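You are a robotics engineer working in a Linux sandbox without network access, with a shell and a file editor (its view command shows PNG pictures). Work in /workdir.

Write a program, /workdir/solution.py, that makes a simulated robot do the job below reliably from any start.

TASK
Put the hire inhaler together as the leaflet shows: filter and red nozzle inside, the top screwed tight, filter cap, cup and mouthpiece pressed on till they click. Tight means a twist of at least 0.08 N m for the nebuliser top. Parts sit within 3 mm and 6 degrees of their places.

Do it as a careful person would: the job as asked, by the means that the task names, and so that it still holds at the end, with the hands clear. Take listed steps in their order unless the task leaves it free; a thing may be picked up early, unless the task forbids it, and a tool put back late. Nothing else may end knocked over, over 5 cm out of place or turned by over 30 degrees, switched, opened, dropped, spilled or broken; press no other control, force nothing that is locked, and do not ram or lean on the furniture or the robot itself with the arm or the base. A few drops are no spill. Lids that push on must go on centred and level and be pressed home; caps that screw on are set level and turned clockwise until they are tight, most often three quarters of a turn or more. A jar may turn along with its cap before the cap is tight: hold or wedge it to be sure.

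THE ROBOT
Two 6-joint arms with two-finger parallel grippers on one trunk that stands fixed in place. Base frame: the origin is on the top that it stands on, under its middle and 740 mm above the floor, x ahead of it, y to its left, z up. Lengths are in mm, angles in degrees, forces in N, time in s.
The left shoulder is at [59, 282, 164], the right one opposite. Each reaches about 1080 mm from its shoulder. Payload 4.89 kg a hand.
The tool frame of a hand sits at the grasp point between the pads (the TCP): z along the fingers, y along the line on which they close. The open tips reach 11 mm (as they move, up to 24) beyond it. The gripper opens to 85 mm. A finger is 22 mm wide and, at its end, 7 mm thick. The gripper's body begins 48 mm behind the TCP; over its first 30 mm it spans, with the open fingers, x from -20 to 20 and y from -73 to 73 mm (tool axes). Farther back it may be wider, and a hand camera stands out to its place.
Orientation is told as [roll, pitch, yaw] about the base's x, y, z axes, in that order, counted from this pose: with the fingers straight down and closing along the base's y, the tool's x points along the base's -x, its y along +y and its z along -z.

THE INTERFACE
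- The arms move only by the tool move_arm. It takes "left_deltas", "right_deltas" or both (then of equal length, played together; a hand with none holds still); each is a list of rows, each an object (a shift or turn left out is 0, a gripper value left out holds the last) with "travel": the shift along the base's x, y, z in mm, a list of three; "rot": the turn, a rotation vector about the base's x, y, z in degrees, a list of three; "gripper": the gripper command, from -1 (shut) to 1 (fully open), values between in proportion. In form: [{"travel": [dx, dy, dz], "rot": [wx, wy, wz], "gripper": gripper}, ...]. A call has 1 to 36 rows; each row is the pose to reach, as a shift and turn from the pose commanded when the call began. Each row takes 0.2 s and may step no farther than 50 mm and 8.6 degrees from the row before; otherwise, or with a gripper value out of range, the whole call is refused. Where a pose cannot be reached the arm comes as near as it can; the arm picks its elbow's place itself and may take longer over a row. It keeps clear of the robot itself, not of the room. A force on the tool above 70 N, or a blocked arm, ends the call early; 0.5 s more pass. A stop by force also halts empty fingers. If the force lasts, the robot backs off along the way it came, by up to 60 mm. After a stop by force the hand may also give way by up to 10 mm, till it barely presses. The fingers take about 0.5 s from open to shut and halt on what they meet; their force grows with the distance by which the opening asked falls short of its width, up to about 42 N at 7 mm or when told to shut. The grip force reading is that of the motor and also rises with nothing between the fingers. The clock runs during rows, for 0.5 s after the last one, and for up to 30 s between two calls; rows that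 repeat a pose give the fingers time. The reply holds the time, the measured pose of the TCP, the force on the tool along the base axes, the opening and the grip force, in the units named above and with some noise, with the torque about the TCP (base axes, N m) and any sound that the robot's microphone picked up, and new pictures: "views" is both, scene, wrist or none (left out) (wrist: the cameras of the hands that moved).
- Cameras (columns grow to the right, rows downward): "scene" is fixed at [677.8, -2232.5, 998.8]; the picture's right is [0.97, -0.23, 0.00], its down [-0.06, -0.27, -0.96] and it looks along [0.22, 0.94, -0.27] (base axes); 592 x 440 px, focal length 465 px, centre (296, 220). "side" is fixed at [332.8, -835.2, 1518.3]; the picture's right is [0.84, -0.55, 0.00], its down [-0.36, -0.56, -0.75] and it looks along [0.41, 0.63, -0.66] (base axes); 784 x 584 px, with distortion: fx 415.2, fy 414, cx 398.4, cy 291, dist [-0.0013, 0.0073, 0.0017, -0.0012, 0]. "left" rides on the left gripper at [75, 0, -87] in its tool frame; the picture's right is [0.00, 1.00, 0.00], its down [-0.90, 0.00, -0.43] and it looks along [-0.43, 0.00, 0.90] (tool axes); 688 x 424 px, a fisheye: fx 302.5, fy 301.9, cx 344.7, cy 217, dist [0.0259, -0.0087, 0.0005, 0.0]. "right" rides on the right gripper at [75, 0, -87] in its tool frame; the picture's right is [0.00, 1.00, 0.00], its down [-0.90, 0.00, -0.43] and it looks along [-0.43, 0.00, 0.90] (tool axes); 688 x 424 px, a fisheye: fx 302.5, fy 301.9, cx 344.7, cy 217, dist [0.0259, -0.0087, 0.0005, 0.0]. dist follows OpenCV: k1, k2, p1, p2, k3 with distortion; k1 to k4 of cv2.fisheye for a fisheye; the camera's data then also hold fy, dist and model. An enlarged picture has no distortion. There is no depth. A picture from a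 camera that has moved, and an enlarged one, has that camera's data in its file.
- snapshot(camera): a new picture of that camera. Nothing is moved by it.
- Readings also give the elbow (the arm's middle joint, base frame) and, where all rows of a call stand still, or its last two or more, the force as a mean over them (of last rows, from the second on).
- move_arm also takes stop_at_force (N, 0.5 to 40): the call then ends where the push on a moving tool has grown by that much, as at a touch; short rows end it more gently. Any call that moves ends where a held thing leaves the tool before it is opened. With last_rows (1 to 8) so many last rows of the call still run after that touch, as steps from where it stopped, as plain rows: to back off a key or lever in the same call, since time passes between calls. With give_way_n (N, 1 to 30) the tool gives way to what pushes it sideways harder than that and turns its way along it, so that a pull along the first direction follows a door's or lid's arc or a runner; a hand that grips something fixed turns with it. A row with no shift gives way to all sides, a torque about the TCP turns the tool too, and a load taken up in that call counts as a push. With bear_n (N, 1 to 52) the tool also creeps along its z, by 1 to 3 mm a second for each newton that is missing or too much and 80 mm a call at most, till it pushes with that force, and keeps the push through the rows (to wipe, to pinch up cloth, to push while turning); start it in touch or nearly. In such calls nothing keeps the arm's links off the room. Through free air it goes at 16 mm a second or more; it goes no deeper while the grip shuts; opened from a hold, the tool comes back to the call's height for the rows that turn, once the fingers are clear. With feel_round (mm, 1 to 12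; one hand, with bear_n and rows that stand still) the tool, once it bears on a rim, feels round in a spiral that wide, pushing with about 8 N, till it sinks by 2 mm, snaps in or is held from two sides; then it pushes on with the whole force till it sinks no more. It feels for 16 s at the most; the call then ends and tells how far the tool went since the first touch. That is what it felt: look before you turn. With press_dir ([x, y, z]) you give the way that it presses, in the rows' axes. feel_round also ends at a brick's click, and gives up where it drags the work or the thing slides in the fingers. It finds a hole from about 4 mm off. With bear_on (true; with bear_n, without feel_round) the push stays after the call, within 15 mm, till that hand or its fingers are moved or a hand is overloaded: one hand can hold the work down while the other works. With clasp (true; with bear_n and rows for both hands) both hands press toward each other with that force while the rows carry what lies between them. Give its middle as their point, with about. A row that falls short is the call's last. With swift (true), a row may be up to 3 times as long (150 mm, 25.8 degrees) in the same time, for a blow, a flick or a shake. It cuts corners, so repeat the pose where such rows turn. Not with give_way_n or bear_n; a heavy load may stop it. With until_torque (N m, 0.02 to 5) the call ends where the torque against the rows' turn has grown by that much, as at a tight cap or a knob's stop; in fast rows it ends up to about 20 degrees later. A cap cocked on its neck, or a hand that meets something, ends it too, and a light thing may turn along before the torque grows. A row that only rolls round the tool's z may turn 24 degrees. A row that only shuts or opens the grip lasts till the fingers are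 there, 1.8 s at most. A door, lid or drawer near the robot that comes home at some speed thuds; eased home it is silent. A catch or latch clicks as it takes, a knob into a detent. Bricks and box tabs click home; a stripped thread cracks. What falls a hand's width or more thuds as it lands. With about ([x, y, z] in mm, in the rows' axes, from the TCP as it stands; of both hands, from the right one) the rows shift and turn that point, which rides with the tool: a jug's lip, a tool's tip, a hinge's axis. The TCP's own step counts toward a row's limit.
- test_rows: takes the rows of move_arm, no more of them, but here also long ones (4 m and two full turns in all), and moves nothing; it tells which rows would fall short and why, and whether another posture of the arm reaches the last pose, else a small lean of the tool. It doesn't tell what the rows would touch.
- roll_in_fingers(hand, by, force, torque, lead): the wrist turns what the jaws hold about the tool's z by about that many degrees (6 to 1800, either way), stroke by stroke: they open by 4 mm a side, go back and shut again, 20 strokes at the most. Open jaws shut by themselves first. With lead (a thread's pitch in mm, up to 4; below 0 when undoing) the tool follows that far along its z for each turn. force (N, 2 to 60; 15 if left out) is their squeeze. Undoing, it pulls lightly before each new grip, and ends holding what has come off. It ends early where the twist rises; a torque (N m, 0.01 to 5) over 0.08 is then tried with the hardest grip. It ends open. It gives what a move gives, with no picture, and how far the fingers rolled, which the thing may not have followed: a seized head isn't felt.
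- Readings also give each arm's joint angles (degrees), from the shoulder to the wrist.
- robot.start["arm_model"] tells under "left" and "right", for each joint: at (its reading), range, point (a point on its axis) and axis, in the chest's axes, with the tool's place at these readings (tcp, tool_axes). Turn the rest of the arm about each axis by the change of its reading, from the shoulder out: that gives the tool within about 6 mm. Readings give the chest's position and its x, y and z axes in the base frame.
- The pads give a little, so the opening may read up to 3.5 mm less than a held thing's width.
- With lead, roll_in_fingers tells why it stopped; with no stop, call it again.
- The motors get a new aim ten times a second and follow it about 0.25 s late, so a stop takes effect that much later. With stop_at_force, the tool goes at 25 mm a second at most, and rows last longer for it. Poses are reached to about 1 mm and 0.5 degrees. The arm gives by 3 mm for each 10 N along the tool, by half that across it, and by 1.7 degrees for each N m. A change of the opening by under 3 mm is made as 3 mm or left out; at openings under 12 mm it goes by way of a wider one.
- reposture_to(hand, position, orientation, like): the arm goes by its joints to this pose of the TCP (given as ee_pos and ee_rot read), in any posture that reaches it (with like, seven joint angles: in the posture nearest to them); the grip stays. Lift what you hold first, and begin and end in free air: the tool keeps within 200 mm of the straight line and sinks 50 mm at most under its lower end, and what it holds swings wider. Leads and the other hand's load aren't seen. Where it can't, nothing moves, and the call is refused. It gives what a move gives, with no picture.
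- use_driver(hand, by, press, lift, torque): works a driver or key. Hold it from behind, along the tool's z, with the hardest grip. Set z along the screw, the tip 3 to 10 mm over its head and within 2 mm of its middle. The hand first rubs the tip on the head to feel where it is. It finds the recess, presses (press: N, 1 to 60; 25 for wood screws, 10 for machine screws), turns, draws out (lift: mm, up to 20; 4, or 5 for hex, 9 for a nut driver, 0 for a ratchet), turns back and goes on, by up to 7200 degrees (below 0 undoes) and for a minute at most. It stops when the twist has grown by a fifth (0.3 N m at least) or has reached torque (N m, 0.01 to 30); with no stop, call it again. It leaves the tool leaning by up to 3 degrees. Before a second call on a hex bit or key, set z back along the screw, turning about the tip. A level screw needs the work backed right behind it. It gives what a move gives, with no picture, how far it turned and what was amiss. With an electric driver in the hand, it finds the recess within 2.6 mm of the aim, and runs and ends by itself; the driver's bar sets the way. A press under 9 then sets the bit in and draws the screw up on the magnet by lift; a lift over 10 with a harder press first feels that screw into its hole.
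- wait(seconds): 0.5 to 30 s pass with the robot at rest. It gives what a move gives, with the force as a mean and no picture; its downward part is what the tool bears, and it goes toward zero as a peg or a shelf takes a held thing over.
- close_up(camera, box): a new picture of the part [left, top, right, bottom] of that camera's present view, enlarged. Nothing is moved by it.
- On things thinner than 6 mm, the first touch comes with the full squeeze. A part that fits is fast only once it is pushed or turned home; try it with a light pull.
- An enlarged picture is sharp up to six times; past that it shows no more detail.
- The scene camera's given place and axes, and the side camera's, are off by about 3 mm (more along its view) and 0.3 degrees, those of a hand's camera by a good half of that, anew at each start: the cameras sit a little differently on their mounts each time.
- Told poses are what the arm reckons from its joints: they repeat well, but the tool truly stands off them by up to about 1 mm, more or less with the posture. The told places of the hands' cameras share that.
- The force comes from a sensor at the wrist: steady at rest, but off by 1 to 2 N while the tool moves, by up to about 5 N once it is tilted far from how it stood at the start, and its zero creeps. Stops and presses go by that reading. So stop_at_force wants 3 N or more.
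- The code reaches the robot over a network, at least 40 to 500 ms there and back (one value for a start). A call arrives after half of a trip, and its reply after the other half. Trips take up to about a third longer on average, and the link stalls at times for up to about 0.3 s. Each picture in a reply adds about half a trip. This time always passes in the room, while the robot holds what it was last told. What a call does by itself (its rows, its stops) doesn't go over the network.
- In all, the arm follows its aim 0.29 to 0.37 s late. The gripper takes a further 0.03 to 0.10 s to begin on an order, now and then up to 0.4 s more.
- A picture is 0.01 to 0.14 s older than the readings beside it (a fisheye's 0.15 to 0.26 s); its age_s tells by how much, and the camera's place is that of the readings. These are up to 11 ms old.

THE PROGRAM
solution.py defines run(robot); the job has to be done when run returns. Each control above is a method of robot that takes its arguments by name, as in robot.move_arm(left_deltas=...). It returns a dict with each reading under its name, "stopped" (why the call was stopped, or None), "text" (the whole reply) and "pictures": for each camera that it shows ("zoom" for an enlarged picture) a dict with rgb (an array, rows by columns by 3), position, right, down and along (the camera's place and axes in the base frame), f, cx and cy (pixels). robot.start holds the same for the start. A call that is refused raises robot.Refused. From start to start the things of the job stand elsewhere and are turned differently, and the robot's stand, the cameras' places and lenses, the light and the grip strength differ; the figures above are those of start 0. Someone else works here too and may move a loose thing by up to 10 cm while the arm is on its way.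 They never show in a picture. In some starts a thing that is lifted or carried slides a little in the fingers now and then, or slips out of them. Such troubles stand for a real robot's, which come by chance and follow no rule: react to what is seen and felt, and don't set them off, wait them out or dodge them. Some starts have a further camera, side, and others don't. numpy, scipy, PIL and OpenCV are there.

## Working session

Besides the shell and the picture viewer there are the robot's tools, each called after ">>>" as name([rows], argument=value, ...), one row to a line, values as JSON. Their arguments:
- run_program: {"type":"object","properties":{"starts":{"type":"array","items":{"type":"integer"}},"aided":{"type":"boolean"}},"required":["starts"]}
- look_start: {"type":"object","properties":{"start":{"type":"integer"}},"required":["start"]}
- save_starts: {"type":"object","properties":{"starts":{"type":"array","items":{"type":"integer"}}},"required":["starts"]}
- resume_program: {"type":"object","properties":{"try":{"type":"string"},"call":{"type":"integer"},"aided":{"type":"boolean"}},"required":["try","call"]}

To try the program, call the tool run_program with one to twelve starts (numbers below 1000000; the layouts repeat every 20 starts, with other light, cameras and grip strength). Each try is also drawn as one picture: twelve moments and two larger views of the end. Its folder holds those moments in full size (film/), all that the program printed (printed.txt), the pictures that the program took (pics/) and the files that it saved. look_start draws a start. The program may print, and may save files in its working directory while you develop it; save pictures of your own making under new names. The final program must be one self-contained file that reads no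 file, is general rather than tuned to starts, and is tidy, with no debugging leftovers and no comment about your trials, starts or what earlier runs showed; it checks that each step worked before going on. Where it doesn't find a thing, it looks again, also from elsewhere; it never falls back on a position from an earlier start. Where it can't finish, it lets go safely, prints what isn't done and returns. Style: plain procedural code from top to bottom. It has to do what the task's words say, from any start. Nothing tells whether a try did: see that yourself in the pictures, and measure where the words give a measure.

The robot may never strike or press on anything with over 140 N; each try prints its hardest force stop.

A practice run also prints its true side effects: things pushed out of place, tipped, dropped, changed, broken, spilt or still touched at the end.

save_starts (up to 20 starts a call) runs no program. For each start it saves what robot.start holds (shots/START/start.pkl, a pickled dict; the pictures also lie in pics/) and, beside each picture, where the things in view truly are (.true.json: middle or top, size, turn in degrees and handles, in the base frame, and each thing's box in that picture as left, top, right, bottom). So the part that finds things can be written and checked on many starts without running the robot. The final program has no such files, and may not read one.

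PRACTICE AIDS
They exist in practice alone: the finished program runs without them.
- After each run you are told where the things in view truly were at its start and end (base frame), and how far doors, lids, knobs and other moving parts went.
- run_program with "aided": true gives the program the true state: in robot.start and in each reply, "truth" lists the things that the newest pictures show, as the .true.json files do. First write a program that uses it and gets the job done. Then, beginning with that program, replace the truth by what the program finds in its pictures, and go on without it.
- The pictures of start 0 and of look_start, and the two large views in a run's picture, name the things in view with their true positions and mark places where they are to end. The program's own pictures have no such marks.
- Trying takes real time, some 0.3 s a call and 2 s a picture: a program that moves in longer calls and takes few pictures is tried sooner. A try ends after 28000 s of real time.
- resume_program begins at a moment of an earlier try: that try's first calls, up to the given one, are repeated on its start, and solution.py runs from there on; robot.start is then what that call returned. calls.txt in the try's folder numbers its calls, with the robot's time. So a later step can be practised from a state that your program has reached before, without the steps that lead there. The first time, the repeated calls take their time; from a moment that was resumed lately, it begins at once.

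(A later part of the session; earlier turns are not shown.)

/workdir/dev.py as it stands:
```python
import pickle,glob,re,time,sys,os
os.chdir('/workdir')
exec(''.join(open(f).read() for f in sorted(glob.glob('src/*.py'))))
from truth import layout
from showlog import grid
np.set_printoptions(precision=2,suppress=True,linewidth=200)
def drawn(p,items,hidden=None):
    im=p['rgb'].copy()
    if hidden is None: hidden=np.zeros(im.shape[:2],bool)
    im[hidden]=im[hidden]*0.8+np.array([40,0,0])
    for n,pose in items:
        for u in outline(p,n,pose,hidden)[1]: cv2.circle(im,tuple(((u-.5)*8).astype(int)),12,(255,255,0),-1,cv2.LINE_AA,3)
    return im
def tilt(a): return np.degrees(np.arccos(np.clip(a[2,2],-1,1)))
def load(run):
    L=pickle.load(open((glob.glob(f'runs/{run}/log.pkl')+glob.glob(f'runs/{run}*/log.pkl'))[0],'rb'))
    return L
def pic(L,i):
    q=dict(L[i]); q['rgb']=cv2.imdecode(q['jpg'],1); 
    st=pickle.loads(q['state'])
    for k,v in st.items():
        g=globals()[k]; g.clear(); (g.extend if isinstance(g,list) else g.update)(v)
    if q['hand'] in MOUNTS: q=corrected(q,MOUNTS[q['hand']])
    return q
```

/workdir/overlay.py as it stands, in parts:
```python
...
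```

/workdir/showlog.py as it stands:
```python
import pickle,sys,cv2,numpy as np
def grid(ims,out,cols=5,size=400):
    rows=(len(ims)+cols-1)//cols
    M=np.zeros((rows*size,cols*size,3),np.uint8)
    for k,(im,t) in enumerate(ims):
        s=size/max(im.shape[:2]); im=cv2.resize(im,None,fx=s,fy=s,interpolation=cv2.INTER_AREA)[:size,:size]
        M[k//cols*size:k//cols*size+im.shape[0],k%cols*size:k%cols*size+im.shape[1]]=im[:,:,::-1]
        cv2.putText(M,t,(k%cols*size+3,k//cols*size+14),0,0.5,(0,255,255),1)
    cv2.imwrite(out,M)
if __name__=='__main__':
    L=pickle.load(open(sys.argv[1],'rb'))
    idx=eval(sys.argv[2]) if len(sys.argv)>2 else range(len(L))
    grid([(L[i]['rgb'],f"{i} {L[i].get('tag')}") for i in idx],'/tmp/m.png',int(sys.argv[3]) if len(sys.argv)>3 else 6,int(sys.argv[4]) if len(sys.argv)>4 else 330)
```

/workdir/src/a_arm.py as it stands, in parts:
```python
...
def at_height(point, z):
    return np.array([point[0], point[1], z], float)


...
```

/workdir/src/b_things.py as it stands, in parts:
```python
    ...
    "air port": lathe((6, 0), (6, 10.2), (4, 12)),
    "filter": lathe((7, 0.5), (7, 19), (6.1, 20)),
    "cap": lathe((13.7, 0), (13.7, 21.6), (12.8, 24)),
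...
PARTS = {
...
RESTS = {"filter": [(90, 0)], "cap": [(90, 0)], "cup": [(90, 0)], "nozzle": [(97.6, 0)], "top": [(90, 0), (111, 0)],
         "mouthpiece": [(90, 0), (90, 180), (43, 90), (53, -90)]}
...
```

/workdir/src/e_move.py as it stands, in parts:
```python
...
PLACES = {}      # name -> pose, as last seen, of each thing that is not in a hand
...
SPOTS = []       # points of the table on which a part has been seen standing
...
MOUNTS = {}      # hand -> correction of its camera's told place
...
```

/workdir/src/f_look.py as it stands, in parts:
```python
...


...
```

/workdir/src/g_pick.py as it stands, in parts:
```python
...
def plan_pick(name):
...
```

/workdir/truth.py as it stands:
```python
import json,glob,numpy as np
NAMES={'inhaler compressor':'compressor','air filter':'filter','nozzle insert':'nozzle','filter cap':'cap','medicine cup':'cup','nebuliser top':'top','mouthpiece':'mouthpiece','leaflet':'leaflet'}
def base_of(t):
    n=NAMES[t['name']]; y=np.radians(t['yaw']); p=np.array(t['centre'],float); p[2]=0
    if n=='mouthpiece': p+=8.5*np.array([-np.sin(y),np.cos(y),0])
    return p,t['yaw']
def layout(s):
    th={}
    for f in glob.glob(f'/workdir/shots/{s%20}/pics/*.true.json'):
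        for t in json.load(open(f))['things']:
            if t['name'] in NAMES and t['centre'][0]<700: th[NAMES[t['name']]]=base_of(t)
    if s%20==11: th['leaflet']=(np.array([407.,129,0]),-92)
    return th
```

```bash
    """Check from close above that the parts fitted so far are on the compressor, and measure it anew."""
    for attempt in range(3):
        set_opening(robot, hand, 85)
        travel(robot, hand, overlooks(hand)[6 * attempt][1])
        if confirm_compressor(robot, hand, PLACES["compressor"]):
            return
        if find_in_view(robot, ["compressor"]) and attempt:
            break
    raise Trouble("the compressor does not look as it should")


# ---------------------------------------------------------------- finding things

def resting(name, spot, rests):
    """Poses of a part whose middle is over a spot of a level surface, at every heading that looks different."""
    poses = []
    for lean, spin in rests:
        for yaw in range(0, 360 if lean else PARTS[name].get("period", 1), 15):
            axes = turn(UP, yaw) @ turn([0, 1, 0], lean) @ turn(UP, spin)
            offset = at_height(PARTS[name]["height"] / 2 * axes[:, 2], body_of(name, (0, axes))[:, 2].min())
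            poses.append((spot - offset, axes))
    return poses


def spot_under(name):
    pose = PLACES[name]
    return at_height(in_place(PARTS[name]["height"] / 2 * UP, pose), body_of(name, pose)[:, 2].min())


def confirm_part(robot, hand, name, spots, reach=22):
    """Look for a loose part near some spots of one level surface, and note how it rests."""
    middle = np.mean(spots, axis=0)
    picture = close_picture(robot, hand, middle + 20 * UP, 55 + 0.7 * np.linalg.norm(spots[0] - middle))
    if picture is None:
        return False
    lid = [in_place(border(85, 65, 1) + 74 * UP, PLACES["compressor"])] if middle[2] < 50 else []
    hidden = cover_of(picture, hand, [n for n in PLACES if n in PIECES and n != name], lid)
    upright, lying = (measure(picture, name, [pose for spot in spots for pose in resting(name, spot, rests)],
                              hidden, reach, (3, 3, 0, 0, 0, 10)) for rests in ([(0, 0)], RESTS[name]))
    pose, support = lying if lying[1] > upright[1] + 0.05 else upright
    if support > SEEN:
        PLACES[name] = pose
    return support > SEEN


def find_in_view(robot, names):
    """Look for things with both hand cameras from where they are. Returns the names still missing."""
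    pictures = {hand: wide_picture(robot, hand) for hand in HANDS}
    missing = list(names)

    def nearest(point):
        return sorted(HANDS, key=lambda hand: np.linalg.norm(pictures[hand]["position"] - point))

    for name in names:
        known = {n: p for n, p in PLACES.items() if n not in missing and n not in ATTACHED}
        found = False
        for pose, score in search(list(pictures.values()), name, known):
            if name == "leaflet":
                views = [(p, np.zeros(p["rgb"].shape[:2], bool)) for p in pictures.values()]
                change, _ = solve(lambda x: [(p, name, moved(pose, x), hidden) for p, hidden in views], (8, 8, 0, 0, 0, 3))
                PLACES[name], found = moved(pose, change), score > 0.25
            elif name == "compressor":
                found = any(confirm_compressor(robot, hand, pose) for hand in nearest(pose[0]))
            else:
                found = any(confirm_part(robot, hand, name, [pose[0]]) for hand in nearest(pose[0]))
            if found:
                break
        if not found and name in PARTS and "compressor" not in missing:
            spots = in_place(lattice((-63, -21, 21, 63), (-42, 0, 42), [74]), PLACES["compressor"])
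            found = any(confirm_part(robot, hand, name, spots) for hand in nearest(spots.mean(axis=0)))
        if found:
            missing.remove(name)
        elif name == "compressor":
            break
    return missing


def find(robot, hand, names):
    """Find things anew: from where the hands are, from their parked poses, then from lower down all round."""
    names = find_in_view(robot, names)
    if names and not is_parked(hand):
        park(robot, hand)
        names = find_in_view(robot, names)
    for spot in ((300, 0), (150, -150), (150, 150), (450, 200), (450, -150)) if names else ():
        poses = [(np.array([*spot, 340.0]), tool_axes(yaw)) for yaw in range(0, 360, 30)]
        hand, pose = cheapest([(effort(h, [p], 85), h, p) for h in HANDS for p in poses], "no lookout is in reach")
        park(robot, other(hand))
        travel(robot, hand, pose)
        names = find_in_view(robot, names)
        if not names:
            break
    if names:
        raise Trouble("could not find the " + " and the ".join(names))
E
cat > src/g_pick.py <<'E'


# ---------------------------------------------------------------- picking a part up and putting it down

def upright_grasps(name, pose):
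    """Tool poses that take a standing part by its sides."""
    part = PARTS[name]
    yaws = (yaw_of(pose) + 90, yaw_of(pose) - 90) if name == "mouthpiece" else range(0, 360, 10)
    return [(pose[0] + (part["grip"] + tip_reach(part["width"])) * UP, tool_axes(yaw)) for yaw in yaws]


def leaning_grasps(name, pose):
    """For a part that has fallen over: its width, the turn that stands it up, and tool poses that allow that turn."""
    part, way, angle = PARTS[name], heading(pose[1][:, 2]), min(tilt(pose), 92)
    across, body = turn(UP, way)[:, 1], body_of(name, pose)
    width = np.ptp(body @ across) if name == "mouthpiece" else part["width"]
    middle = in_place(part["waist"] * UP, pose)
    middle += across * (((body @ across).min() + (body @ across).max()) / 2 - middle @ across)
    grasps = []
    for lean in np.linspace(0.3, 0.7, 9) * angle:
        along = tool_axes(way, -lean)[:, 2]
        tip = middle + 8 * along
        for normal in (UP, turn(across, angle) @ UP):    # the fingers' corners stay off the table, before and after
            corner = tip @ normal - 11 * np.linalg.norm(np.cross(along, normal))
            tip = tip + normal * max(0, (body @ normal).min() + 2 - corner)
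        grasps += [(tip - tip_reach(width) * along, axes) for axes in (tool_axes(way, -lean), tool_axes(way + 180, lean))]
    return width, turn(across, -angle), grasps


def plan_seat(hand, load):
    """(cost, pose) for hovering with a held part just above its place and a little past it, so that both show."""
    name, in_tool = load
    part, options = PARTS[name], []
    foot = at_height(PLACES[part["port"]][0], part["seat"])
    for yaw in range(0, 360, part.get("period", 10)):
        seat = chained((foot, PLACES["compressor"][1] @ turn(UP, yaw)), inverse(in_tool))
        hover = shifted(seat, (part["mouth"] - part["seat"] + 10) * UP - 30 * at_height(seat[1][:, 0], 0))
        options.append((effort(hand, [seat, hover], part["width"] + 14, ignore=[name, *at_port(part["port"])]), hover))
    return min(options, key=lambda option: option[0])


def plan_put_down(hand, load, width, axes):
    """(cost, pose) for setting a held part on a free spot of the table, turned like axes but for its heading."""
    name, in_tool = load
    options = []
    for spot in SPOTS:
        for yaw in range(0, 360, 30):
            foot = spot - body_of(name, (0, axes))[:, 2].min() * UP, turn(UP, yaw) @ axes
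            pose = chained(foot, inverse(in_tool))
            cost = effort(hand, [pose, drawn_back(pose, 60)], width + 14, ignore=[name], load=load)
            options.append((cost + 0.2 * np.linalg.norm(spot - tool_pose(hand)[0]), pose))
    return min(options, key=lambda option: option[0])


def plan_pick(name):
    """The hand, grasp, hovering pose and width that leave most room, both here and where the part goes next."""
    pose, spot, options = PLACES[name], spot_under(name), []
    standing = tilt(pose) < 5
    width, righting, grasps = (PARTS[name]["width"], None, upright_grasps(name, pose)) if standing else leaning_grasps(name, pose)
    for hand in HANDS:
        picks = []
        for grasp in grasps:
            hover = drawn_back(grasp, 115 - grasp[0][2] + spot[2] if standing else 70)
            cost = effort(hand, [grasp, hover], min(width + 18, 85), ignore=[name]) + 300 * blocked_view(hover, spot + 5 * UP)
            picks.append((cost + 100 * is_parked(hand) + 200 * (hand not in MOUNTS), grasp, hover))
        for cost, grasp, hover in sorted(picks, key=lambda option: option[0])[:12 if "period" in PARTS[name] or not standing else 1]:
            load = name, chained(inverse(grasp), pose)
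            onward = plan_seat(hand, load) if standing else plan_put_down(hand, load, width, righting @ pose[1])
            options.append((cost + onward[0], hand, grasp, hover, width))
    return cheapest(options, f"the {name} is out of reach")


def hover_over(robot, name):
    """Bring a hand over a part and measure it, until the plan for taking it stays the same."""
    seen_by = None
    for _ in range(7):
        hand, grasp, hover, width = plan_pick(name)
        here = tool_pose(hand)
        near = np.linalg.norm(hover[0] - here[0]) < 12 and np.linalg.norm(swing_from(here[1], hover[1])) < 12
        take_over(robot, hand)
        set_opening(robot, hand, width + 18)
        travel(robot, hand, hover)
        if near and seen_by == hand:
            return hand, grasp, width
        seen_by = hand if confirm_part(robot, hand, name, [spot_under(name)], 14) else None
        if not seen_by:
            find(robot, hand, [name])
    raise Trouble(f"the {name} could not be measured")


def measure_held(hand, picture, spread):
    """Measure how the part sits between the pads. Where it is not as expected, it has slid or swung."""
    name, expected, frame = HELD[hand][0], held_pose(hand), tool_pose(hand)[1]
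    hidden, loose = cover_of(picture, hand), np.array([4, 0.4, 5, 0.3, 8, 8 * ("period" in PARTS[name])])

    def fit(freedom, start):
        return solve(lambda x: [(picture, name, moved(expected, x, frame), hidden)], freedom, start)

    change, support = fit(spread, 0.0)
    if support < 0.8 or np.any(np.abs(change) > 1.5 * np.array(spread)):
        starts = [np.array([x, 0, z, 0, swing, spin * loose[5]]) for x, z, swing in lattice((0, -4, 4), (0, -4, 4, 8), (0, -10, 10))
                  for spin in ((0, -1.2, 1.2) if loose[5] else (0,))]
        change, support = max((fit(loose, start) for start in starts),
                              key=lambda f: f[1] - 0.005 * np.sum((f[0] / np.maximum(loose, 0.3)) ** 2))
    if support < SEEN:
        raise Trouble(f"the {name} could not be made out in the fingers")
    HELD[hand] = name, chained(inverse(tool_pose(hand)), moved(expected, change, frame))


def put_down(robot, hand, axes):
    """Set the held part on the table, turned like axes but for its heading, and draw back."""
    name, width = HELD[hand][0], opening(hand)
    pose, = cheapest([plan_put_down(hand, HELD[hand], width, axes)], f"there is no room to put the {name} down")
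    travel(robot, hand, shifted(pose, 30 * UP))
    shift(robot, hand, -35 * UP, 1.2, stop_at_force=3.5)
    PLACES[name] = held_pose(hand)
    del HELD[hand]
    set_opening(robot, hand, width + 14)
    shift(robot, hand, -60 * tool_pose(hand)[1][:, 2], 10)


def take(robot, name):
    """Close a hand on a part as it rests. Returns the hand."""
    hand, grasp, width = hover_over(robot, name)
    if shift(robot, hand, grasp[0] - tool_pose(hand)[0], 4, stop_at_force=6):
        raise Trouble(f"the fingers met something beside the {name}")
    set_opening(robot, hand, 0)
    if abs(opening(hand) - width) > 3:
        raise Trouble(f"the fingers did not get the {name}")
    HELD[hand] = name, chained(inverse(tool_pose(hand)), PLACES.pop(name))
    return hand


def pick(robot, name):
    """Take a part upright, after standing it up if it has fallen over. Returns the hand."""
    for _ in range(3):
        hand = take(robot, name)
        pose = held_pose(hand)
        if tilt(pose) < 5:
            SOUNDS.clear()
            measure_held(hand, close_picture(robot, hand, in_place(20 * UP, pose), 45), (2, 2, 0.2, 0.2, 0.5, 3))
            shift(robot, hand, 55 * UP, 10)
            return hand
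        shift(robot, hand, 55 * UP, 10)
        put_down(robot, hand, leaning_grasps(name, pose)[1] @ pose[1])
        PLACES[name] = at_height(PLACES[name][0], 0), turn(UP, yaw_of(PLACES[name]))
    raise Trouble(f"the {name} would not stand up")
E
rm src/g_job.py; cat > src/h_job.py <<'E'


# ---------------------------------------------------------------- fitting a part

def clicked():
    return any("snap" in sound or "click" in sound for sound in SOUNDS)


def bear(robot, hand, force, **options):
    """Push down with a force. Returns the height that the TCP gets to."""
    send(robot, hand, [((0, 0, 0), (0, 0, 0))] * 6, bear_n=force, press_dir=[0, 0, -1], **options)
    return tool_pose(hand)[0][2]


def line_up(robot, hand):
    """Hover with the held part beside its place until both are measured and the part is level and square."""
    name = HELD[hand][0]
    part = PARTS[name]
    for _ in range(6):
        travel(robot, hand, *cheapest([plan_seat(hand, HELD[hand])], f"the {name}'s place is out of reach"))
        mouth = at_height(PLACES[part["port"]][0], part["mouth"])
        picture = close_picture(robot, hand, (mouth + in_place(part["height"] * UP, held_pose(hand))) / 2, 50)
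        measure_held(hand, picture, (0.4, 0.3, 0.7, 0.2, 0.7, 2))
        seen, support = measure_attached(picture, hand, part["onto"], 8)
        error = seen[0] - PLACES[part["onto"]][0]
        if support < SEEN or np.linalg.norm(error) > 6:
            rise_to(robot, hand, tool_pose(hand)[0][2] + 60)
            find(robot, hand, ["compressor"])
            continue
        move_compressor(shifted(PLACES["compressor"], error))
        if tilt(held_pose(hand)) < 2 and abs(twist_of(name, held_pose(hand))) < 2:
            return
    raise Trouble(f"the {name} could not be lined up")


def set_in(robot, hand):
    """Carry the held part to its place, start it in and let go."""
    name = HELD[hand][0]
    part = PARTS[name]
    for _ in range(3):
        line_up(robot, hand)
        for above in (7, 3):
            shift(robot, hand, at_height(PLACES[part["port"]][0], part["mouth"] + above) - held_pose(hand)[0])
        if shift(robot, hand, (part["seat"] - 5 - held_pose(hand)[0][2]) * UP, 1.5, stop_at_force=4):
            bear(robot, hand, 6 if name in ("nozzle", "top") else 18)
            if held_pose(hand)[0][2] > part["entered"]:
                bear(robot, hand, 12, feel_round=4)
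            if held_pose(hand)[0][2] < part["entered"]:
                attach(name, max(held_pose(hand)[0][2], part["seat"]), yaw_of(held_pose(hand)))
                del HELD[hand]
                set_opening(robot, hand, part["width"] + 14)
                return
        shift(robot, hand, (part["mouth"] + 10 - held_pose(hand)[0][2]) * UP, 8)
    raise Trouble(f"the {name} would not go in")


def press_home(robot, hand, name):
    """Press a part down with the fingertips, on its rim if it is the cup, and feel how high it then stands."""
    part, (foot, axes) = PARTS[name], PLACES[name]
    width = 22 if name == "cup" else 0
    home = part["seat"] + part["height"] + tip_reach(width)
    above = at_height(foot, home + foot[2] - part["seat"] + 10)
    rise_to(robot, hand, above[2])
    poses = [(above, tool_axes(yaw_of(tool_pose(hand)) + yaw)) for yaw in range(0, 360, 10)]
    options = [(effort(hand, [pose], width, ignore=at_port(part["port"])), pose) for pose in poses]
    travel(robot, hand, *cheapest(options, f"the {name} cannot be pressed"))
    set_opening(robot, hand, width)
    if not shift(robot, hand, (home - 5 - above[2]) * UP, 1.5, stop_at_force=4):
        detach(name)
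        raise Trouble(f"the {name} is not under the fingertips")
    must_click = name in ("cap", "cup", "mouthpiece")
    for force in (10, 25, 38, 52)[must_click:]:
        height = bear(robot, hand, force)
        if height < home + 1.3 and (clicked() or not must_click):
            break
    shift(robot, hand, 25 * UP)
    if not home - 3 < height < home + 1.3:
        raise Trouble(f"the {name} has not gone home")
    PLACES[name] = at_height(foot, part["seat"]), axes


def turn_square(robot, hand, name):
    """Grip a seated part and turn it the way it should point."""
    part = PARTS[name]
    options = [(effort(hand, [grasp], part["width"] + 14, ignore=at_port(part["port"])), grasp)
               for grasp in upright_grasps(name, PLACES[name])]
    grasp, = cheapest(options, f"the {name} cannot be turned")
    set_opening(robot, hand, part["width"] + 14)
    travel(robot, hand, drawn_back(grasp, 40))
    if shift(robot, hand, grasp[0] - tool_pose(hand)[0], 4, stop_at_force=6):
        raise Trouble(f"the fingers met something beside the {name}")
    set_opening(robot, hand, 0)
    follow(robot, hand, [(tool_pose(hand)[0], turn(UP, -twist_of(name, PLACES[name])) @ tool_pose(hand)[1])])
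    set_opening(robot, hand, part["width"] + 14)
    PLACES[name] = PLACES[name][0], PLACES["compressor"][1]


# ---------------------------------------------------------------- screwing the top on

SCREW_HEIGHT = 144.5    # of the TCP, with the pads on the top's band and clear of a hand that holds the cup
TIGHT, FAST = 0.08, 0.23    # N m: the twist that is asked for, and one that only the thread's end resists


def plan_strokes(hand, **scene):
    """(cost, first pose, degrees) of the best clockwise stroke for a hand that stands on the top."""
    poses = [(at_height(PLACES["top"][0], SCREW_HEIGHT), tool_axes(yaw)) for yaw in range(0, 360, 10)]
    risks = [risk(hand, [pose], 56, ignore=at_port("air port"), **scene) for pose in poses]
    rolls = [joints_for(hand, *pose)[5] if r < np.inf else 0 for pose, r in zip(poses, risks)]
    return min(((max(risks[k - j] for j in range(steps + 1)) - 12 * steps, poses[k], 10 * steps)
                for k in range(36) for steps in range(3, 13) if abs(rolls[k] - rolls[k - steps]) < 10 * steps + 15),
               key=lambda option: option[0])


def screw(robot, hand, degrees):
    """Turn the top clockwise, stroke by stroke, until it stands fast. Returns the twist that it ended at."""
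    grip, stroke = cheapest([plan_strokes(hand)], "the top cannot be turned")
    for _ in range(-(-degrees // stroke)):
        travel(robot, hand, grip)
        rest = READINGS[hand + "_moment"][2]
        set_opening(robot, hand, 39)
        if abs(opening(hand) - PARTS["top"]["width"]) > 3:
            raise Trouble("the fingers did not get the top")
        rows = [(-(1.2 + angle / 120) * UP, -angle * UP) for angle in np.linspace(0, stroke, stroke // 4)]
        stopped = send(robot, hand, rows, until_torque=0.2)
        for _ in range(8 if stopped else 0):
            if READINGS[hand + "_moment"][2] - rest > FAST:
                break
            send(robot, hand, [((0, 0, 0), -1.5 * UP)] * 2)
        twist = READINGS[hand + "_moment"][2] - rest
        set_opening(robot, hand, 56)
        if twist > FAST:
            break
    rise_to(robot, hand, SCREW_HEIGHT + 50)
    return twist


def plan_hold():
    """The hand, with its grip, that can hold the cup from the side while the other one turns."""
    options = []
    for hand in HANDS:
        for yaw in range(0, 360, 10):
            hold = drawn_back((at_height(PLACES["cup"][0], 96), tool_axes(yaw, 70)), 10)
            cost = risk(hand, [hold, drawn_back(hold, 65)], 60, ignore=at_port("air port"), other_joints=PARKED[other(hand)])
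            options.append((cost, hand, hold))
    options = [(cost + plan_strokes(other(hand), other_joints=joints_for(hand, *hold))[0], hand, hold)
               for cost, hand, hold in sorted(options, key=lambda option: option[0])[:16] if cost < np.inf]
    return cheapest(options, "the cup cannot be held from any side")


def tighten(robot):
    """Hold the cup with one hand and turn the top tight with the other. Returns the hand that held."""
    holder, hold = plan_hold()
    turner = other(holder)
    park(robot, turner)
    set_opening(robot, holder, 60)
    travel(robot, holder, drawn_back(hold, 65))
    if shift(robot, holder, hold[0] - tool_pose(holder)[0], 4.5, stop_at_force=7):
        raise Trouble("the hand met something beside the cup")
    set_opening(robot, holder, 27)
    if abs(opening(holder) - PARTS["cup"]["width"]) > 3:
        raise Trouble("the fingers did not get the cup")
    set_opening(robot, turner, 56)
    grip, _ = cheapest([plan_strokes(turner)], "the top cannot be turned")
    travel(robot, turner, drawn_back(grip, 50))
    if shift(robot, turner, grip[0] - tool_pose(turner)[0], 4, stop_at_force=7):
        raise Trouble("the hand met something beside the top")
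    if screw(robot, turner, 720) < 1.5 * TIGHT:
        raise Trouble("the top does not get tight")
    park(robot, turner)
    set_opening(robot, holder, 60)
    shift(robot, holder, -65 * hold[1][:, 2], 20)
    return holder


# ---------------------------------------------------------------- the job

def fit_part(robot, name):
    """One try at a part; it may already sit on the compressor from an earlier try."""
    if name in ATTACHED:
        hand, = cheapest([(overlooks(h)[0][0] + 200 * (h not in MOUNTS), h) for h in HANDS], "the compressor is out of reach")
        park(robot, other(hand))
        inspect(robot, hand)
    else:
        hand = pick(robot, name)
        set_in(robot, hand)
        if name == "top":
            screw(robot, hand, 480)
            PLACES[name] = at_height(PLACES[name][0], PARTS[name]["seat"]), PLACES[name][1]
            inspect(robot, hand)
    if name == "top":
        inspect(robot, tighten(robot))
        return
    for _ in range(3):
        press_home(robot, hand, name)
        inspect(robot, hand)
        if abs(twist_of(name, PLACES[name])) < 3:
            return
        turn_square(robot, hand, name)
    raise Trouble(f"the {name} does not point the right way")


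def stand_back(robot):
    """Put down what a hand still holds, let go of everything and park both arms, the higher hand first."""
    for hand in sorted(PARKED, key=lambda h: -tool_pose(h)[0][2]):
        note(robot.wait(seconds=0.5))
        if hand in HELD and opening(hand) > 6:
            shift(robot, hand, 40 * UP, 10)
            put_down(robot, hand, np.eye(3) if tilt(held_pose(hand)) < 30 else held_pose(hand)[1])
        elif not is_parked(hand):
            HELD.pop(hand, None)
            set_opening(robot, hand, opening(hand) + 14 * (READINGS[hand + "_finger_force"] > 5 and opening(hand) > 6))
            if tool_pose(hand)[0][2] < 260:
                shift(robot, hand, -60 * tool_pose(hand)[1][:, 2], 15)
        park(robot, hand)
        set_opening(robot, hand, 85)


def take_stock(robot, name):
    """After trouble with a part: find the compressor, and whether the part is on it or where else it is."""
    for _ in range(2):
        if not find_in_view(robot, ["compressor"]):
            break
        if name in ATTACHED:
            detach(name)
        else:
            attach(name, PARTS[name]["entered"], yaw_of(PLACES["compressor"]))
    else:
        find(robot, HANDS[0], ["compressor"])
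    if name not in ATTACHED:
        try:
            find(robot, HANDS[0], [name])
        except Trouble:    # it may have dropped into its place, which the fingertips will tell
            attach(name, PARTS[name]["entered"], yaw_of(PLACES["compressor"]))


def survey(robot):
    """Raise both arms and find everything."""
    PLACES["compressor"] = -1000 * UP, np.eye(3)
    PLACES.update({port: (in_place(offset, PLACES["compressor"]), np.eye(3)) for port, offset in PORTS.items()})
    ATTACHED.extend(PORTS)
    for hand in HANDS:
        rise_from_start(robot, hand)
    find(robot, HANDS[0], ["compressor", "leaflet", "top", "cup", "nozzle", "mouthpiece", "cap", "filter"])
    SPOTS.extend(at_height(PLACES[name][0], 0) for name in PARTS)


def run(robot):
    note(robot.start)
    to_do, troubles = list(PARTS), 0
    try:
        survey(robot)
    except (Trouble, robot.Refused) as why:
        print(f"Cannot begin: {why}.")
        troubles = MOST_TRIES
    while to_do and troubles < MOST_TRIES:
        try:
            if troubles:
                stand_back(robot)
                take_stock(robot, to_do[0])
            fit_part(robot, to_do[0])
            to_do, troubles = to_do[1:], 0
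        except (Trouble, robot.Refused) as why:
            print(f"Trouble with the {to_do[0]}: {why}.")
            troubles += 1
    for _ in range(3):
        try:
            stand_back(robot)
            break
        except (Trouble, robot.Refused) as why:
            print(f"Trouble standing back: {why}.")
    print(f"Not done: {', '.join(to_do)}." if to_do else "The inhaler is put together.")
E
python3 - <<'E'
s=open('/workdir/src/b_things.py').read()
i=s.index("# In the leaflet's order"); j=s.index("# How else a part")
s=s[:i]+'''# In the leaflet's order. grip: fingertips above the part's foot; waist: where it is taken when it lies.
# mouth, entered, seat: heights of its foot where it meets what takes it, has found its way in, and is home.
# period: the turn after which it looks the same, for parts that have to point a certain way.
PARTS = {
    "filter": dict(port="filter port", onto="filter port", width=14, height=20, grip=12, waist=10,
                   mouth=84, entered=82, seat=74.3),
    "cap": dict(port="filter port", onto="filter", width=27.4, height=24, grip=11, waist=12,
                mouth=95, entered=84, seat=74, period=180),
    "cup": dict(port="air port", onto="air port", width=37, height=50, grip=22, waist=30,
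                mouth=86, entered=83, seat=74),
    "nozzle": dict(port="air port", onto="cup", width=13, height=46, grip=36, waist=30,
                   mouth=124, entered=96, seat=92),
    "top": dict(port="air port", onto="cup", width=43.7, height=42, grip=4, waist=6,
                mouth=138, entered=122.3, seat=116),
    "mouthpiece": dict(port="air port", onto="top", width=28, height=37, grip=13, waist=28,
                       mouth=158, entered=155, seat=141.8, period=360),
}
'''+s[j:]
s=s.rstrip('\n')+'\nMOST_TRIES = 6    # at one part\n'
open('/workdir/src/b_things.py','w').write(s)
E
cat > overlay.py <<'E'


# ================================================================ DEV OVERLAY
import pickle, time, traceback
np.set_printoptions(precision=1, suppress=True, linewidth=200)
_LOG = []; _TRUE = {}; _TXT = open('log.txt', 'w'); _SUM = []; _HOOK = [None]
_N = {'inhaler compressor':'compressor','air filter':'filter','nozzle insert':'nozzle','filter cap':'cap','medicine cup':'cup','nebuliser top':'top','mouthpiece':'mouthpiece','leaflet':'leaflet'}
def _p(*a): print(f"[{_R.n:3d} {READINGS.get('time_s',0):4.0f}s]", *a, file=_TXT, flush=True)
_print = print
def print(*a, **k):
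    if not k: _p('PRINT', *a)
    _print(*a, **k)
class _Robot:
    def __init__(s, r): s.r = r; s.start = r.start; s.Refused = r.Refused; s.n = 0
    def __getattr__(s, k):
        def call(**kw):
            r = _HOOK[0](s, k, kw) if _HOOK[0] else None
            return r or s.raw(k, kw)
        return call
    def raw(s, k, kw):
        s.n += 1
        r = getattr(s.r, k)(**kw)
        for t in r.get('truth') or []:
            n = _N.get(t['name'])
            if n and t['centre'][0] < 800:
                v = (*t['centre'], t['yaw'], t['tilt'])
                if n in _TRUE and np.abs(np.subtract(v, _TRUE[n])).max() > 1.5: _p('      TRUE', n, *(int(x) for x in v))
                _TRUE[n] = v
        for c, p in (r.get('pictures') or {}).items():
            q = {a: b for a, b in p.items() if a != 'rgb'}
            q.update(jpg=cv2.imencode('.jpg', p['rgb'], [cv2.IMWRITE_JPEG_QUALITY, 97, cv2.IMWRITE_JPEG_SAMPLING_FACTOR, cv2.IMWRITE_JPEG_SAMPLING_FACTOR_444])[1], call=s.n, hand=kw.get('camera'), truth=dict(_TRUE), fits=[],
                     state=pickle.dumps(dict(READINGS={a: b for a, b in READINGS.items() if a not in ('pictures', 'truth')}, PLACES=PLACES, ATTACHED=ATTACHED, HELD=HELD, MOUNTS=MOUNTS, PARKED=PARKED, SPOTS=SPOTS)))
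            p['index'] = len(_LOG); _LOG.append(q)
        heard = [l for l in r['text'].splitlines() if l.startswith('heard')]
        if heard or (r.get('stopped') and 'as much as was asked' not in r['stopped']): _p('   **', k, heard, (r.get('stopped') or '')[:90])
        return r
def _wrap(name, show):
    f = globals()[name]
    def g(*a, **k):
        r = f(*a, **k); show(r, *a, **k); return r
    globals()[name] = g
def _measure(r, picture, name, guesses, *a):
    _LOG[picture['index']]['fits'].append((name, r[0], r[1], guesses[0], a[1:]))
    _p(f"   pic {picture['index']} {name} {r[0][0]} d {r[0][0]-guesses[0][0]} yaw {yaw_of(r[0]):.1f} tilt {tilt(r[0]):.0f} sup {r[1]:.2f}")
_wrap('measure', _measure)
_wrap('calibrate', lambda r, robot, hand: _p('calibrated', hand, MOUNTS[hand].round(2).tolist(), PLACES['compressor'][0], round(yaw_of(PLACES['compressor']), 1), f'sup {_S[-1]:.2f}'))
_wrap('find_in_view', lambda r, robot, names: _p('found', ' '.join(f"{n} {PLACES[n][0].round().tolist()} {yaw_of(PLACES[n]):.0f}/{tilt(PLACES[n]):.0f}" for n in names if n not in r), 'MISSING' * bool(r), *r))
_wrap('take', lambda r, robot, name: _p('took', name, r, f"yaw {yaw_of(tool_pose(r))+180:.0f} lean {180-tilt(tool_pose(r)):.0f} w {opening(r)}"))
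_wrap('put_down', lambda r, robot, hand, axes: _p('put down', hand, tool_pose(hand)[0], f"lean {180-tilt(tool_pose(hand)):.0f}"))
_wrap('inspect', lambda r, robot, hand: _p('inspected', hand, PLACES['compressor'][0], f"{yaw_of(PLACES['compressor']):.1f}", *(f"{n} {twist_of(n, PLACES[n]):.1f}" for n in ('cap', 'mouthpiece') if n in ATTACHED)))
_wrap('turn_square', lambda r, robot, hand, name: (_p('turned square', name), _SUM.append('squared ' + name)))
_S = []
_wrap('solve', lambda r, *a: _S.append(r[1]))
_wrap('cheapest', lambda r, options, failure: _p(f"   plan {min(o[0] for o in options):.0f}", failure[:30]))
_mh = measure_held
def measure_held(hand, picture, spread):
    _S.clear(); n = HELD[hand][0]; before = held_pose(hand); fr = tool_pose(hand)[1]
    try: _mh(hand, picture, spread)
    finally:
        now = held_pose(hand); _LOG[picture['index']]['fits'].append((n, now, max(_S), None, None))
        _p(f"   pic {picture['index']} held", n, 'LOOSE' * (len(_S) > 1), (now[0] - before[0]) @ fr, swing_from(before[1], now[1]) @ fr, 'at', now[0], f"tilt {tilt(now):.1f} sup {_S[0]:.2f} {max(_S):.2f}")
_F = []
_wrap('send', lambda r, robot, hand, rows, **k: _F.append((tool_pose(hand)[0][2], *READINGS[hand + '_wrist_force'], READINGS[hand + '_moment'][2], r, k)))
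def _bear(r, robot, hand, force, **k):
    base = (held_pose(hand)[0][2] - tool_pose(hand)[0][2]) if hand in HELD else -tip_reach(opening(hand)) - PARTS[ATTACHED[-1]]['height']
    _p('   bear', HELD[hand][0] if hand in HELD else ATTACHED[-1], force, k, 'grip' if hand in HELD else 'tips', ' '.join(f"{f[0]+base:.1f}:{f[3]:.0f}({np.hypot(f[1],f[2]):.0f})" for f in _F[-2:]))
_wrap('bear', _bear)
_screw = screw
def screw(robot, hand, d):
    _F.clear(); r = _screw(robot, hand, d); _SUM.append(f'twist {r:.2f}')
    _p('   screw', hand, plan_strokes(hand)[2], round(r, 2), ' '.join(f"{f[3]:.0f}({np.hypot(f[1],f[2]):.0f})N/{f[4]:.2f}{'!' * bool(f[5])}" for f in _F if f[6] or abs(f[4]) > 0.1)); return r
_wrap('plan_hold', lambda r: _p('   hold', r[0], round(heading(r[1][1][:, 2]))))
_run = run
def run(robot):
    global _R
    _R = _Robot(robot); t = time.time()
    try: _run(_R)
    except Exception: print(traceback.format_exc())
    print(*_SUM, f"| {READINGS.get('time_s',0):.0f}s cpu {time.process_time():.0f}")
    pickle.dump(_LOG, open('log.pkl', 'wb'))
E
sed -i 's/cat src\/\*.py overlay.py >/cat src\/*.py overlay.py $1 >/' build.sh; cat build.sh; sh build.sh; python3 -m pyflakes solution.py 2>&1 | head
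```

```text
cd /workdir; if [ "$1" = final ]; then cat src/*.py > solution.py; else cat src/*.py overlay.py $1 > solution.py; fi; python3 -m py_compile solution.py && wc -l solution.py
1466 solution.py
python3.13: No module named pyflakes
```

```bash
cd /workdir && sed -i 's/"filter": lathe((7, 0.5), (7, 19), (6.1, 20)),/"filter": lathe((6.2, 0), (7, 0.9), (7, 19), (6.2, 20)),/' src/b_things.py && sh build.sh && cat > t_smoke.py <<'E'
from dev import *
L=load('017_start12'); p=pic(L,12); print(PLACES.keys(), MOUNTS.keys())
SPOTS.extend(at_height(PLACES[n][0],0) for n in PARTS if n in PLACES)
for n in PARTS:
    t=time.time(); r=plan_pick(n); print(n,r[0],r[1][0],round(time.time()-t,2))
    keep=PLACES[n]
    for pose in resting(n,spot_under(n),RESTS[n])[3::12]:
        PLACES[n]=pose; t=time.time()
        _c=cheapest; costs=[]
        def cheapest(o,f): costs.append(min(x[0] for x in o)); return _c(o,f)
        r=plan_pick(n); cheapest=_c
        print('   tilt',round(tilt(pose[1])),r[0],r[1][0]-spot_under(n),'lean',round(180-tilt(r[1][1])),'cam z',round(r[1][1][2,0],2),'w',round(r[3]),'cost',round(costs[-1]),round(time.time()-t,2))
    PLACES[n]=keep
E
sed -i '/^def tilt(a)/d' dev.py; sed -i 's/tilt(pose\[1\])/tilt(pose)/; s/tilt(r\[1\]\[1\])/tilt(r[1])/' t_smoke.py; python3 t_smoke.py
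```

```text
1466 solution.py
dict_keys(['compressor', 'filter port', 'air port', 'leaflet', 'top', 'cup', 'nozzle', 'mouthpiece', 'cap', 'filter']) dict_keys(['right'])
filter right [ 328.31 -105.91   36.11] 0.33Traceback (most recent call last):
  File "/workdir/t_smoke.py", line 12, in <module>
    print('   tilt',round(tilt(pose)),r[0],r[1][0]-spot_under(n),'lean',round(180-tilt(r[1])),'cam z',round(r[1][1][2,0],2),'w',round(r[3]),'cost',round(costs[-1]),round(time.time()-t,2))
                                                                                                                                                         ~~~~~^^^^
IndexError: list index out of range
```

```bash
cd /workdir && grep -n "def cheapest" -r src; head -5 dev.py; python3 - <<'E'
s=open('/workdir/t_smoke.py').read()
print(s)
E
```

```text
src/e_move.py:120:def cheapest(options, failure):
import pickle,glob,re,time,sys,os
os.chdir('/workdir')
exec(''.join(open(f).read() for f in sorted(glob.glob('src/*.py'))))
from truth import layout
from showlog import grid
from dev import *
L=load('017_start12'); p=pic(L,12); print(PLACES.keys(), MOUNTS.keys())
SPOTS.extend(at_height(PLACES[n][0],0) for n in PARTS if n in PLACES)
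for n in PARTS:
    t=time.time(); r=plan_pick(n); print(n,r[0],r[1][0],round(time.time()-t,2))
    keep=PLACES[n]
    for pose in resting(n,spot_under(n),RESTS[n])[3::12]:
        PLACES[n]=pose; t=time.time()
        _c=cheapest; costs=[]
        def cheapest(o,f): costs.append(min(x[0] for x in o)); return _c(o,f)
        r=plan_pick(n); cheapest=_c
        print('   tilt',round(tilt(pose)),r[0],r[1][0]-spot_under(n),'lean',round(180-tilt(r[1])),'cam z',round(r[1][1][2,0],2),'w',round(r[3]),'cost',round(costs[-1]),round(time.time()-t,2))
    PLACES[n]=keep
```

```bash
cd /workdir && cat > t_smoke.py <<'E'
import dev
from dev import *
L=load('017_start12'); p=pic(L,12)
SPOTS.extend(at_height(PLACES[n][0],0) for n in PARTS if n in PLACES)
_c=cheapest; costs=[]
def ch(o,f): costs.append(min(x[0] for x in o)); return _c(o,f)
dev.cheapest=ch
for n in PARTS:
    t=time.time(); r=plan_pick(n); print(n,r[0],r[1][0],round(costs[-1]),round(time.time()-t,2))
    keep=PLACES[n]
    for pose in resting(n,spot_under(n),RESTS[n])[3::14]:
        PLACES[n]=pose; t=time.time(); r=plan_pick(n)
        print('   tilt',round(tilt(pose)),r[0],r[1][0]-spot_under(n),'lean',round(180-tilt(r[1])),'cam z',round(r[1][1][2,0],2),'w',round(r[3]),'cost',round(costs[-1]),round(time.time()-t,2))
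    PLACES[n]=keep
E
python3 t_smoke.py
```

```text
filter right [ 328.31 -105.91   36.11] 146 0.32
   tilt 90 right [12.71 12.71 25.07] lean 54 cam z 0.81 w 14 cost 741 3.86
   tilt 90 right [ -3.9  -14.56  27.98] lean 36 cam z -0.59 w 14 cost 452 3.79
cap right [170.5  -70.35  34.48] 172 0.27
   tilt 90 right [ 8.24  8.24 27.77] lean 32 cam z 0.52 w 27 cost 57470 3.79
   tilt 90 left [ -2.71 -10.11  27.92] lean 27 cam z -0.45 w 27 cost 5871 3.73
cup right [396.46 149.45  44.53] 110 0.32
   tilt 90 right [10.21 10.21 29.5 ] lean 40 cam z 0.65 w 37 cost 454 3.91
   tilt 90 right [ -3.  -11.2  31.4] lean 27 cam z -0.45 w 37 cost 26012 3.93
nozzle right [143.17  -7.3   60.13] 61 0.32
   tilt 98 right [10.98 10.98 28.28] lean 32 cam z 0.53 w 13 cost 35563 3.83
   tilt 98 left [ -4.3  -16.04  27.91] lean 37 cam z -0.6 w 13 cost 1672 3.74
top right [474.7   53.6   25.61] 20 0.31
   tilt 90 right [ 2.87  2.87 31.47] lean 45 cam z 0.71 w 44 cost 735 3.84
   tilt 90 right [-1.28 -4.78 29.85] lean 54 cam z 0.81 w 44 cost 387 3.85
   tilt 111 right [ 0.79 -2.94 33.56] lean 37 cam z -0.6 w 44 cost 1389 3.78
   tilt 111 right [-2.15  2.15 33.56] lean 37 cam z -0.6 w 44 cost 3001 3.78
mouthpiece right [537.15  89.81  36.44] 16 0.02
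   tilt 90 right [15.54  3.32 20.82] lean 32 cam z 0.52 w 71 cost 11937 3.78
   tilt 90 right [-11.67 -10.16  20.66] lean 27 cam z -0.45 w 71 cost 2229 3.84
   tilt 90 right [-12.25  12.33  20.32] lean 49 cam z 0.76 w 71 cost 806 3.87
   tilt 90 right [16.77 -4.55 20.32] lean 49 cam z 0.76 w 71 cost 460 3.86
   tilt 43 right [-9.58  2.57 45.13] lean 13 cam z 0.22 w 28 cost 368 4.28
   tilt 53 right [11.41  3.06 42.94] lean 16 cam z 0.27 w 28 cost 363 4.16
   tilt 53 right [-8.35 -8.35 42.94] lean 16 cam z -0.27 w 28 cost 357 4.18
```

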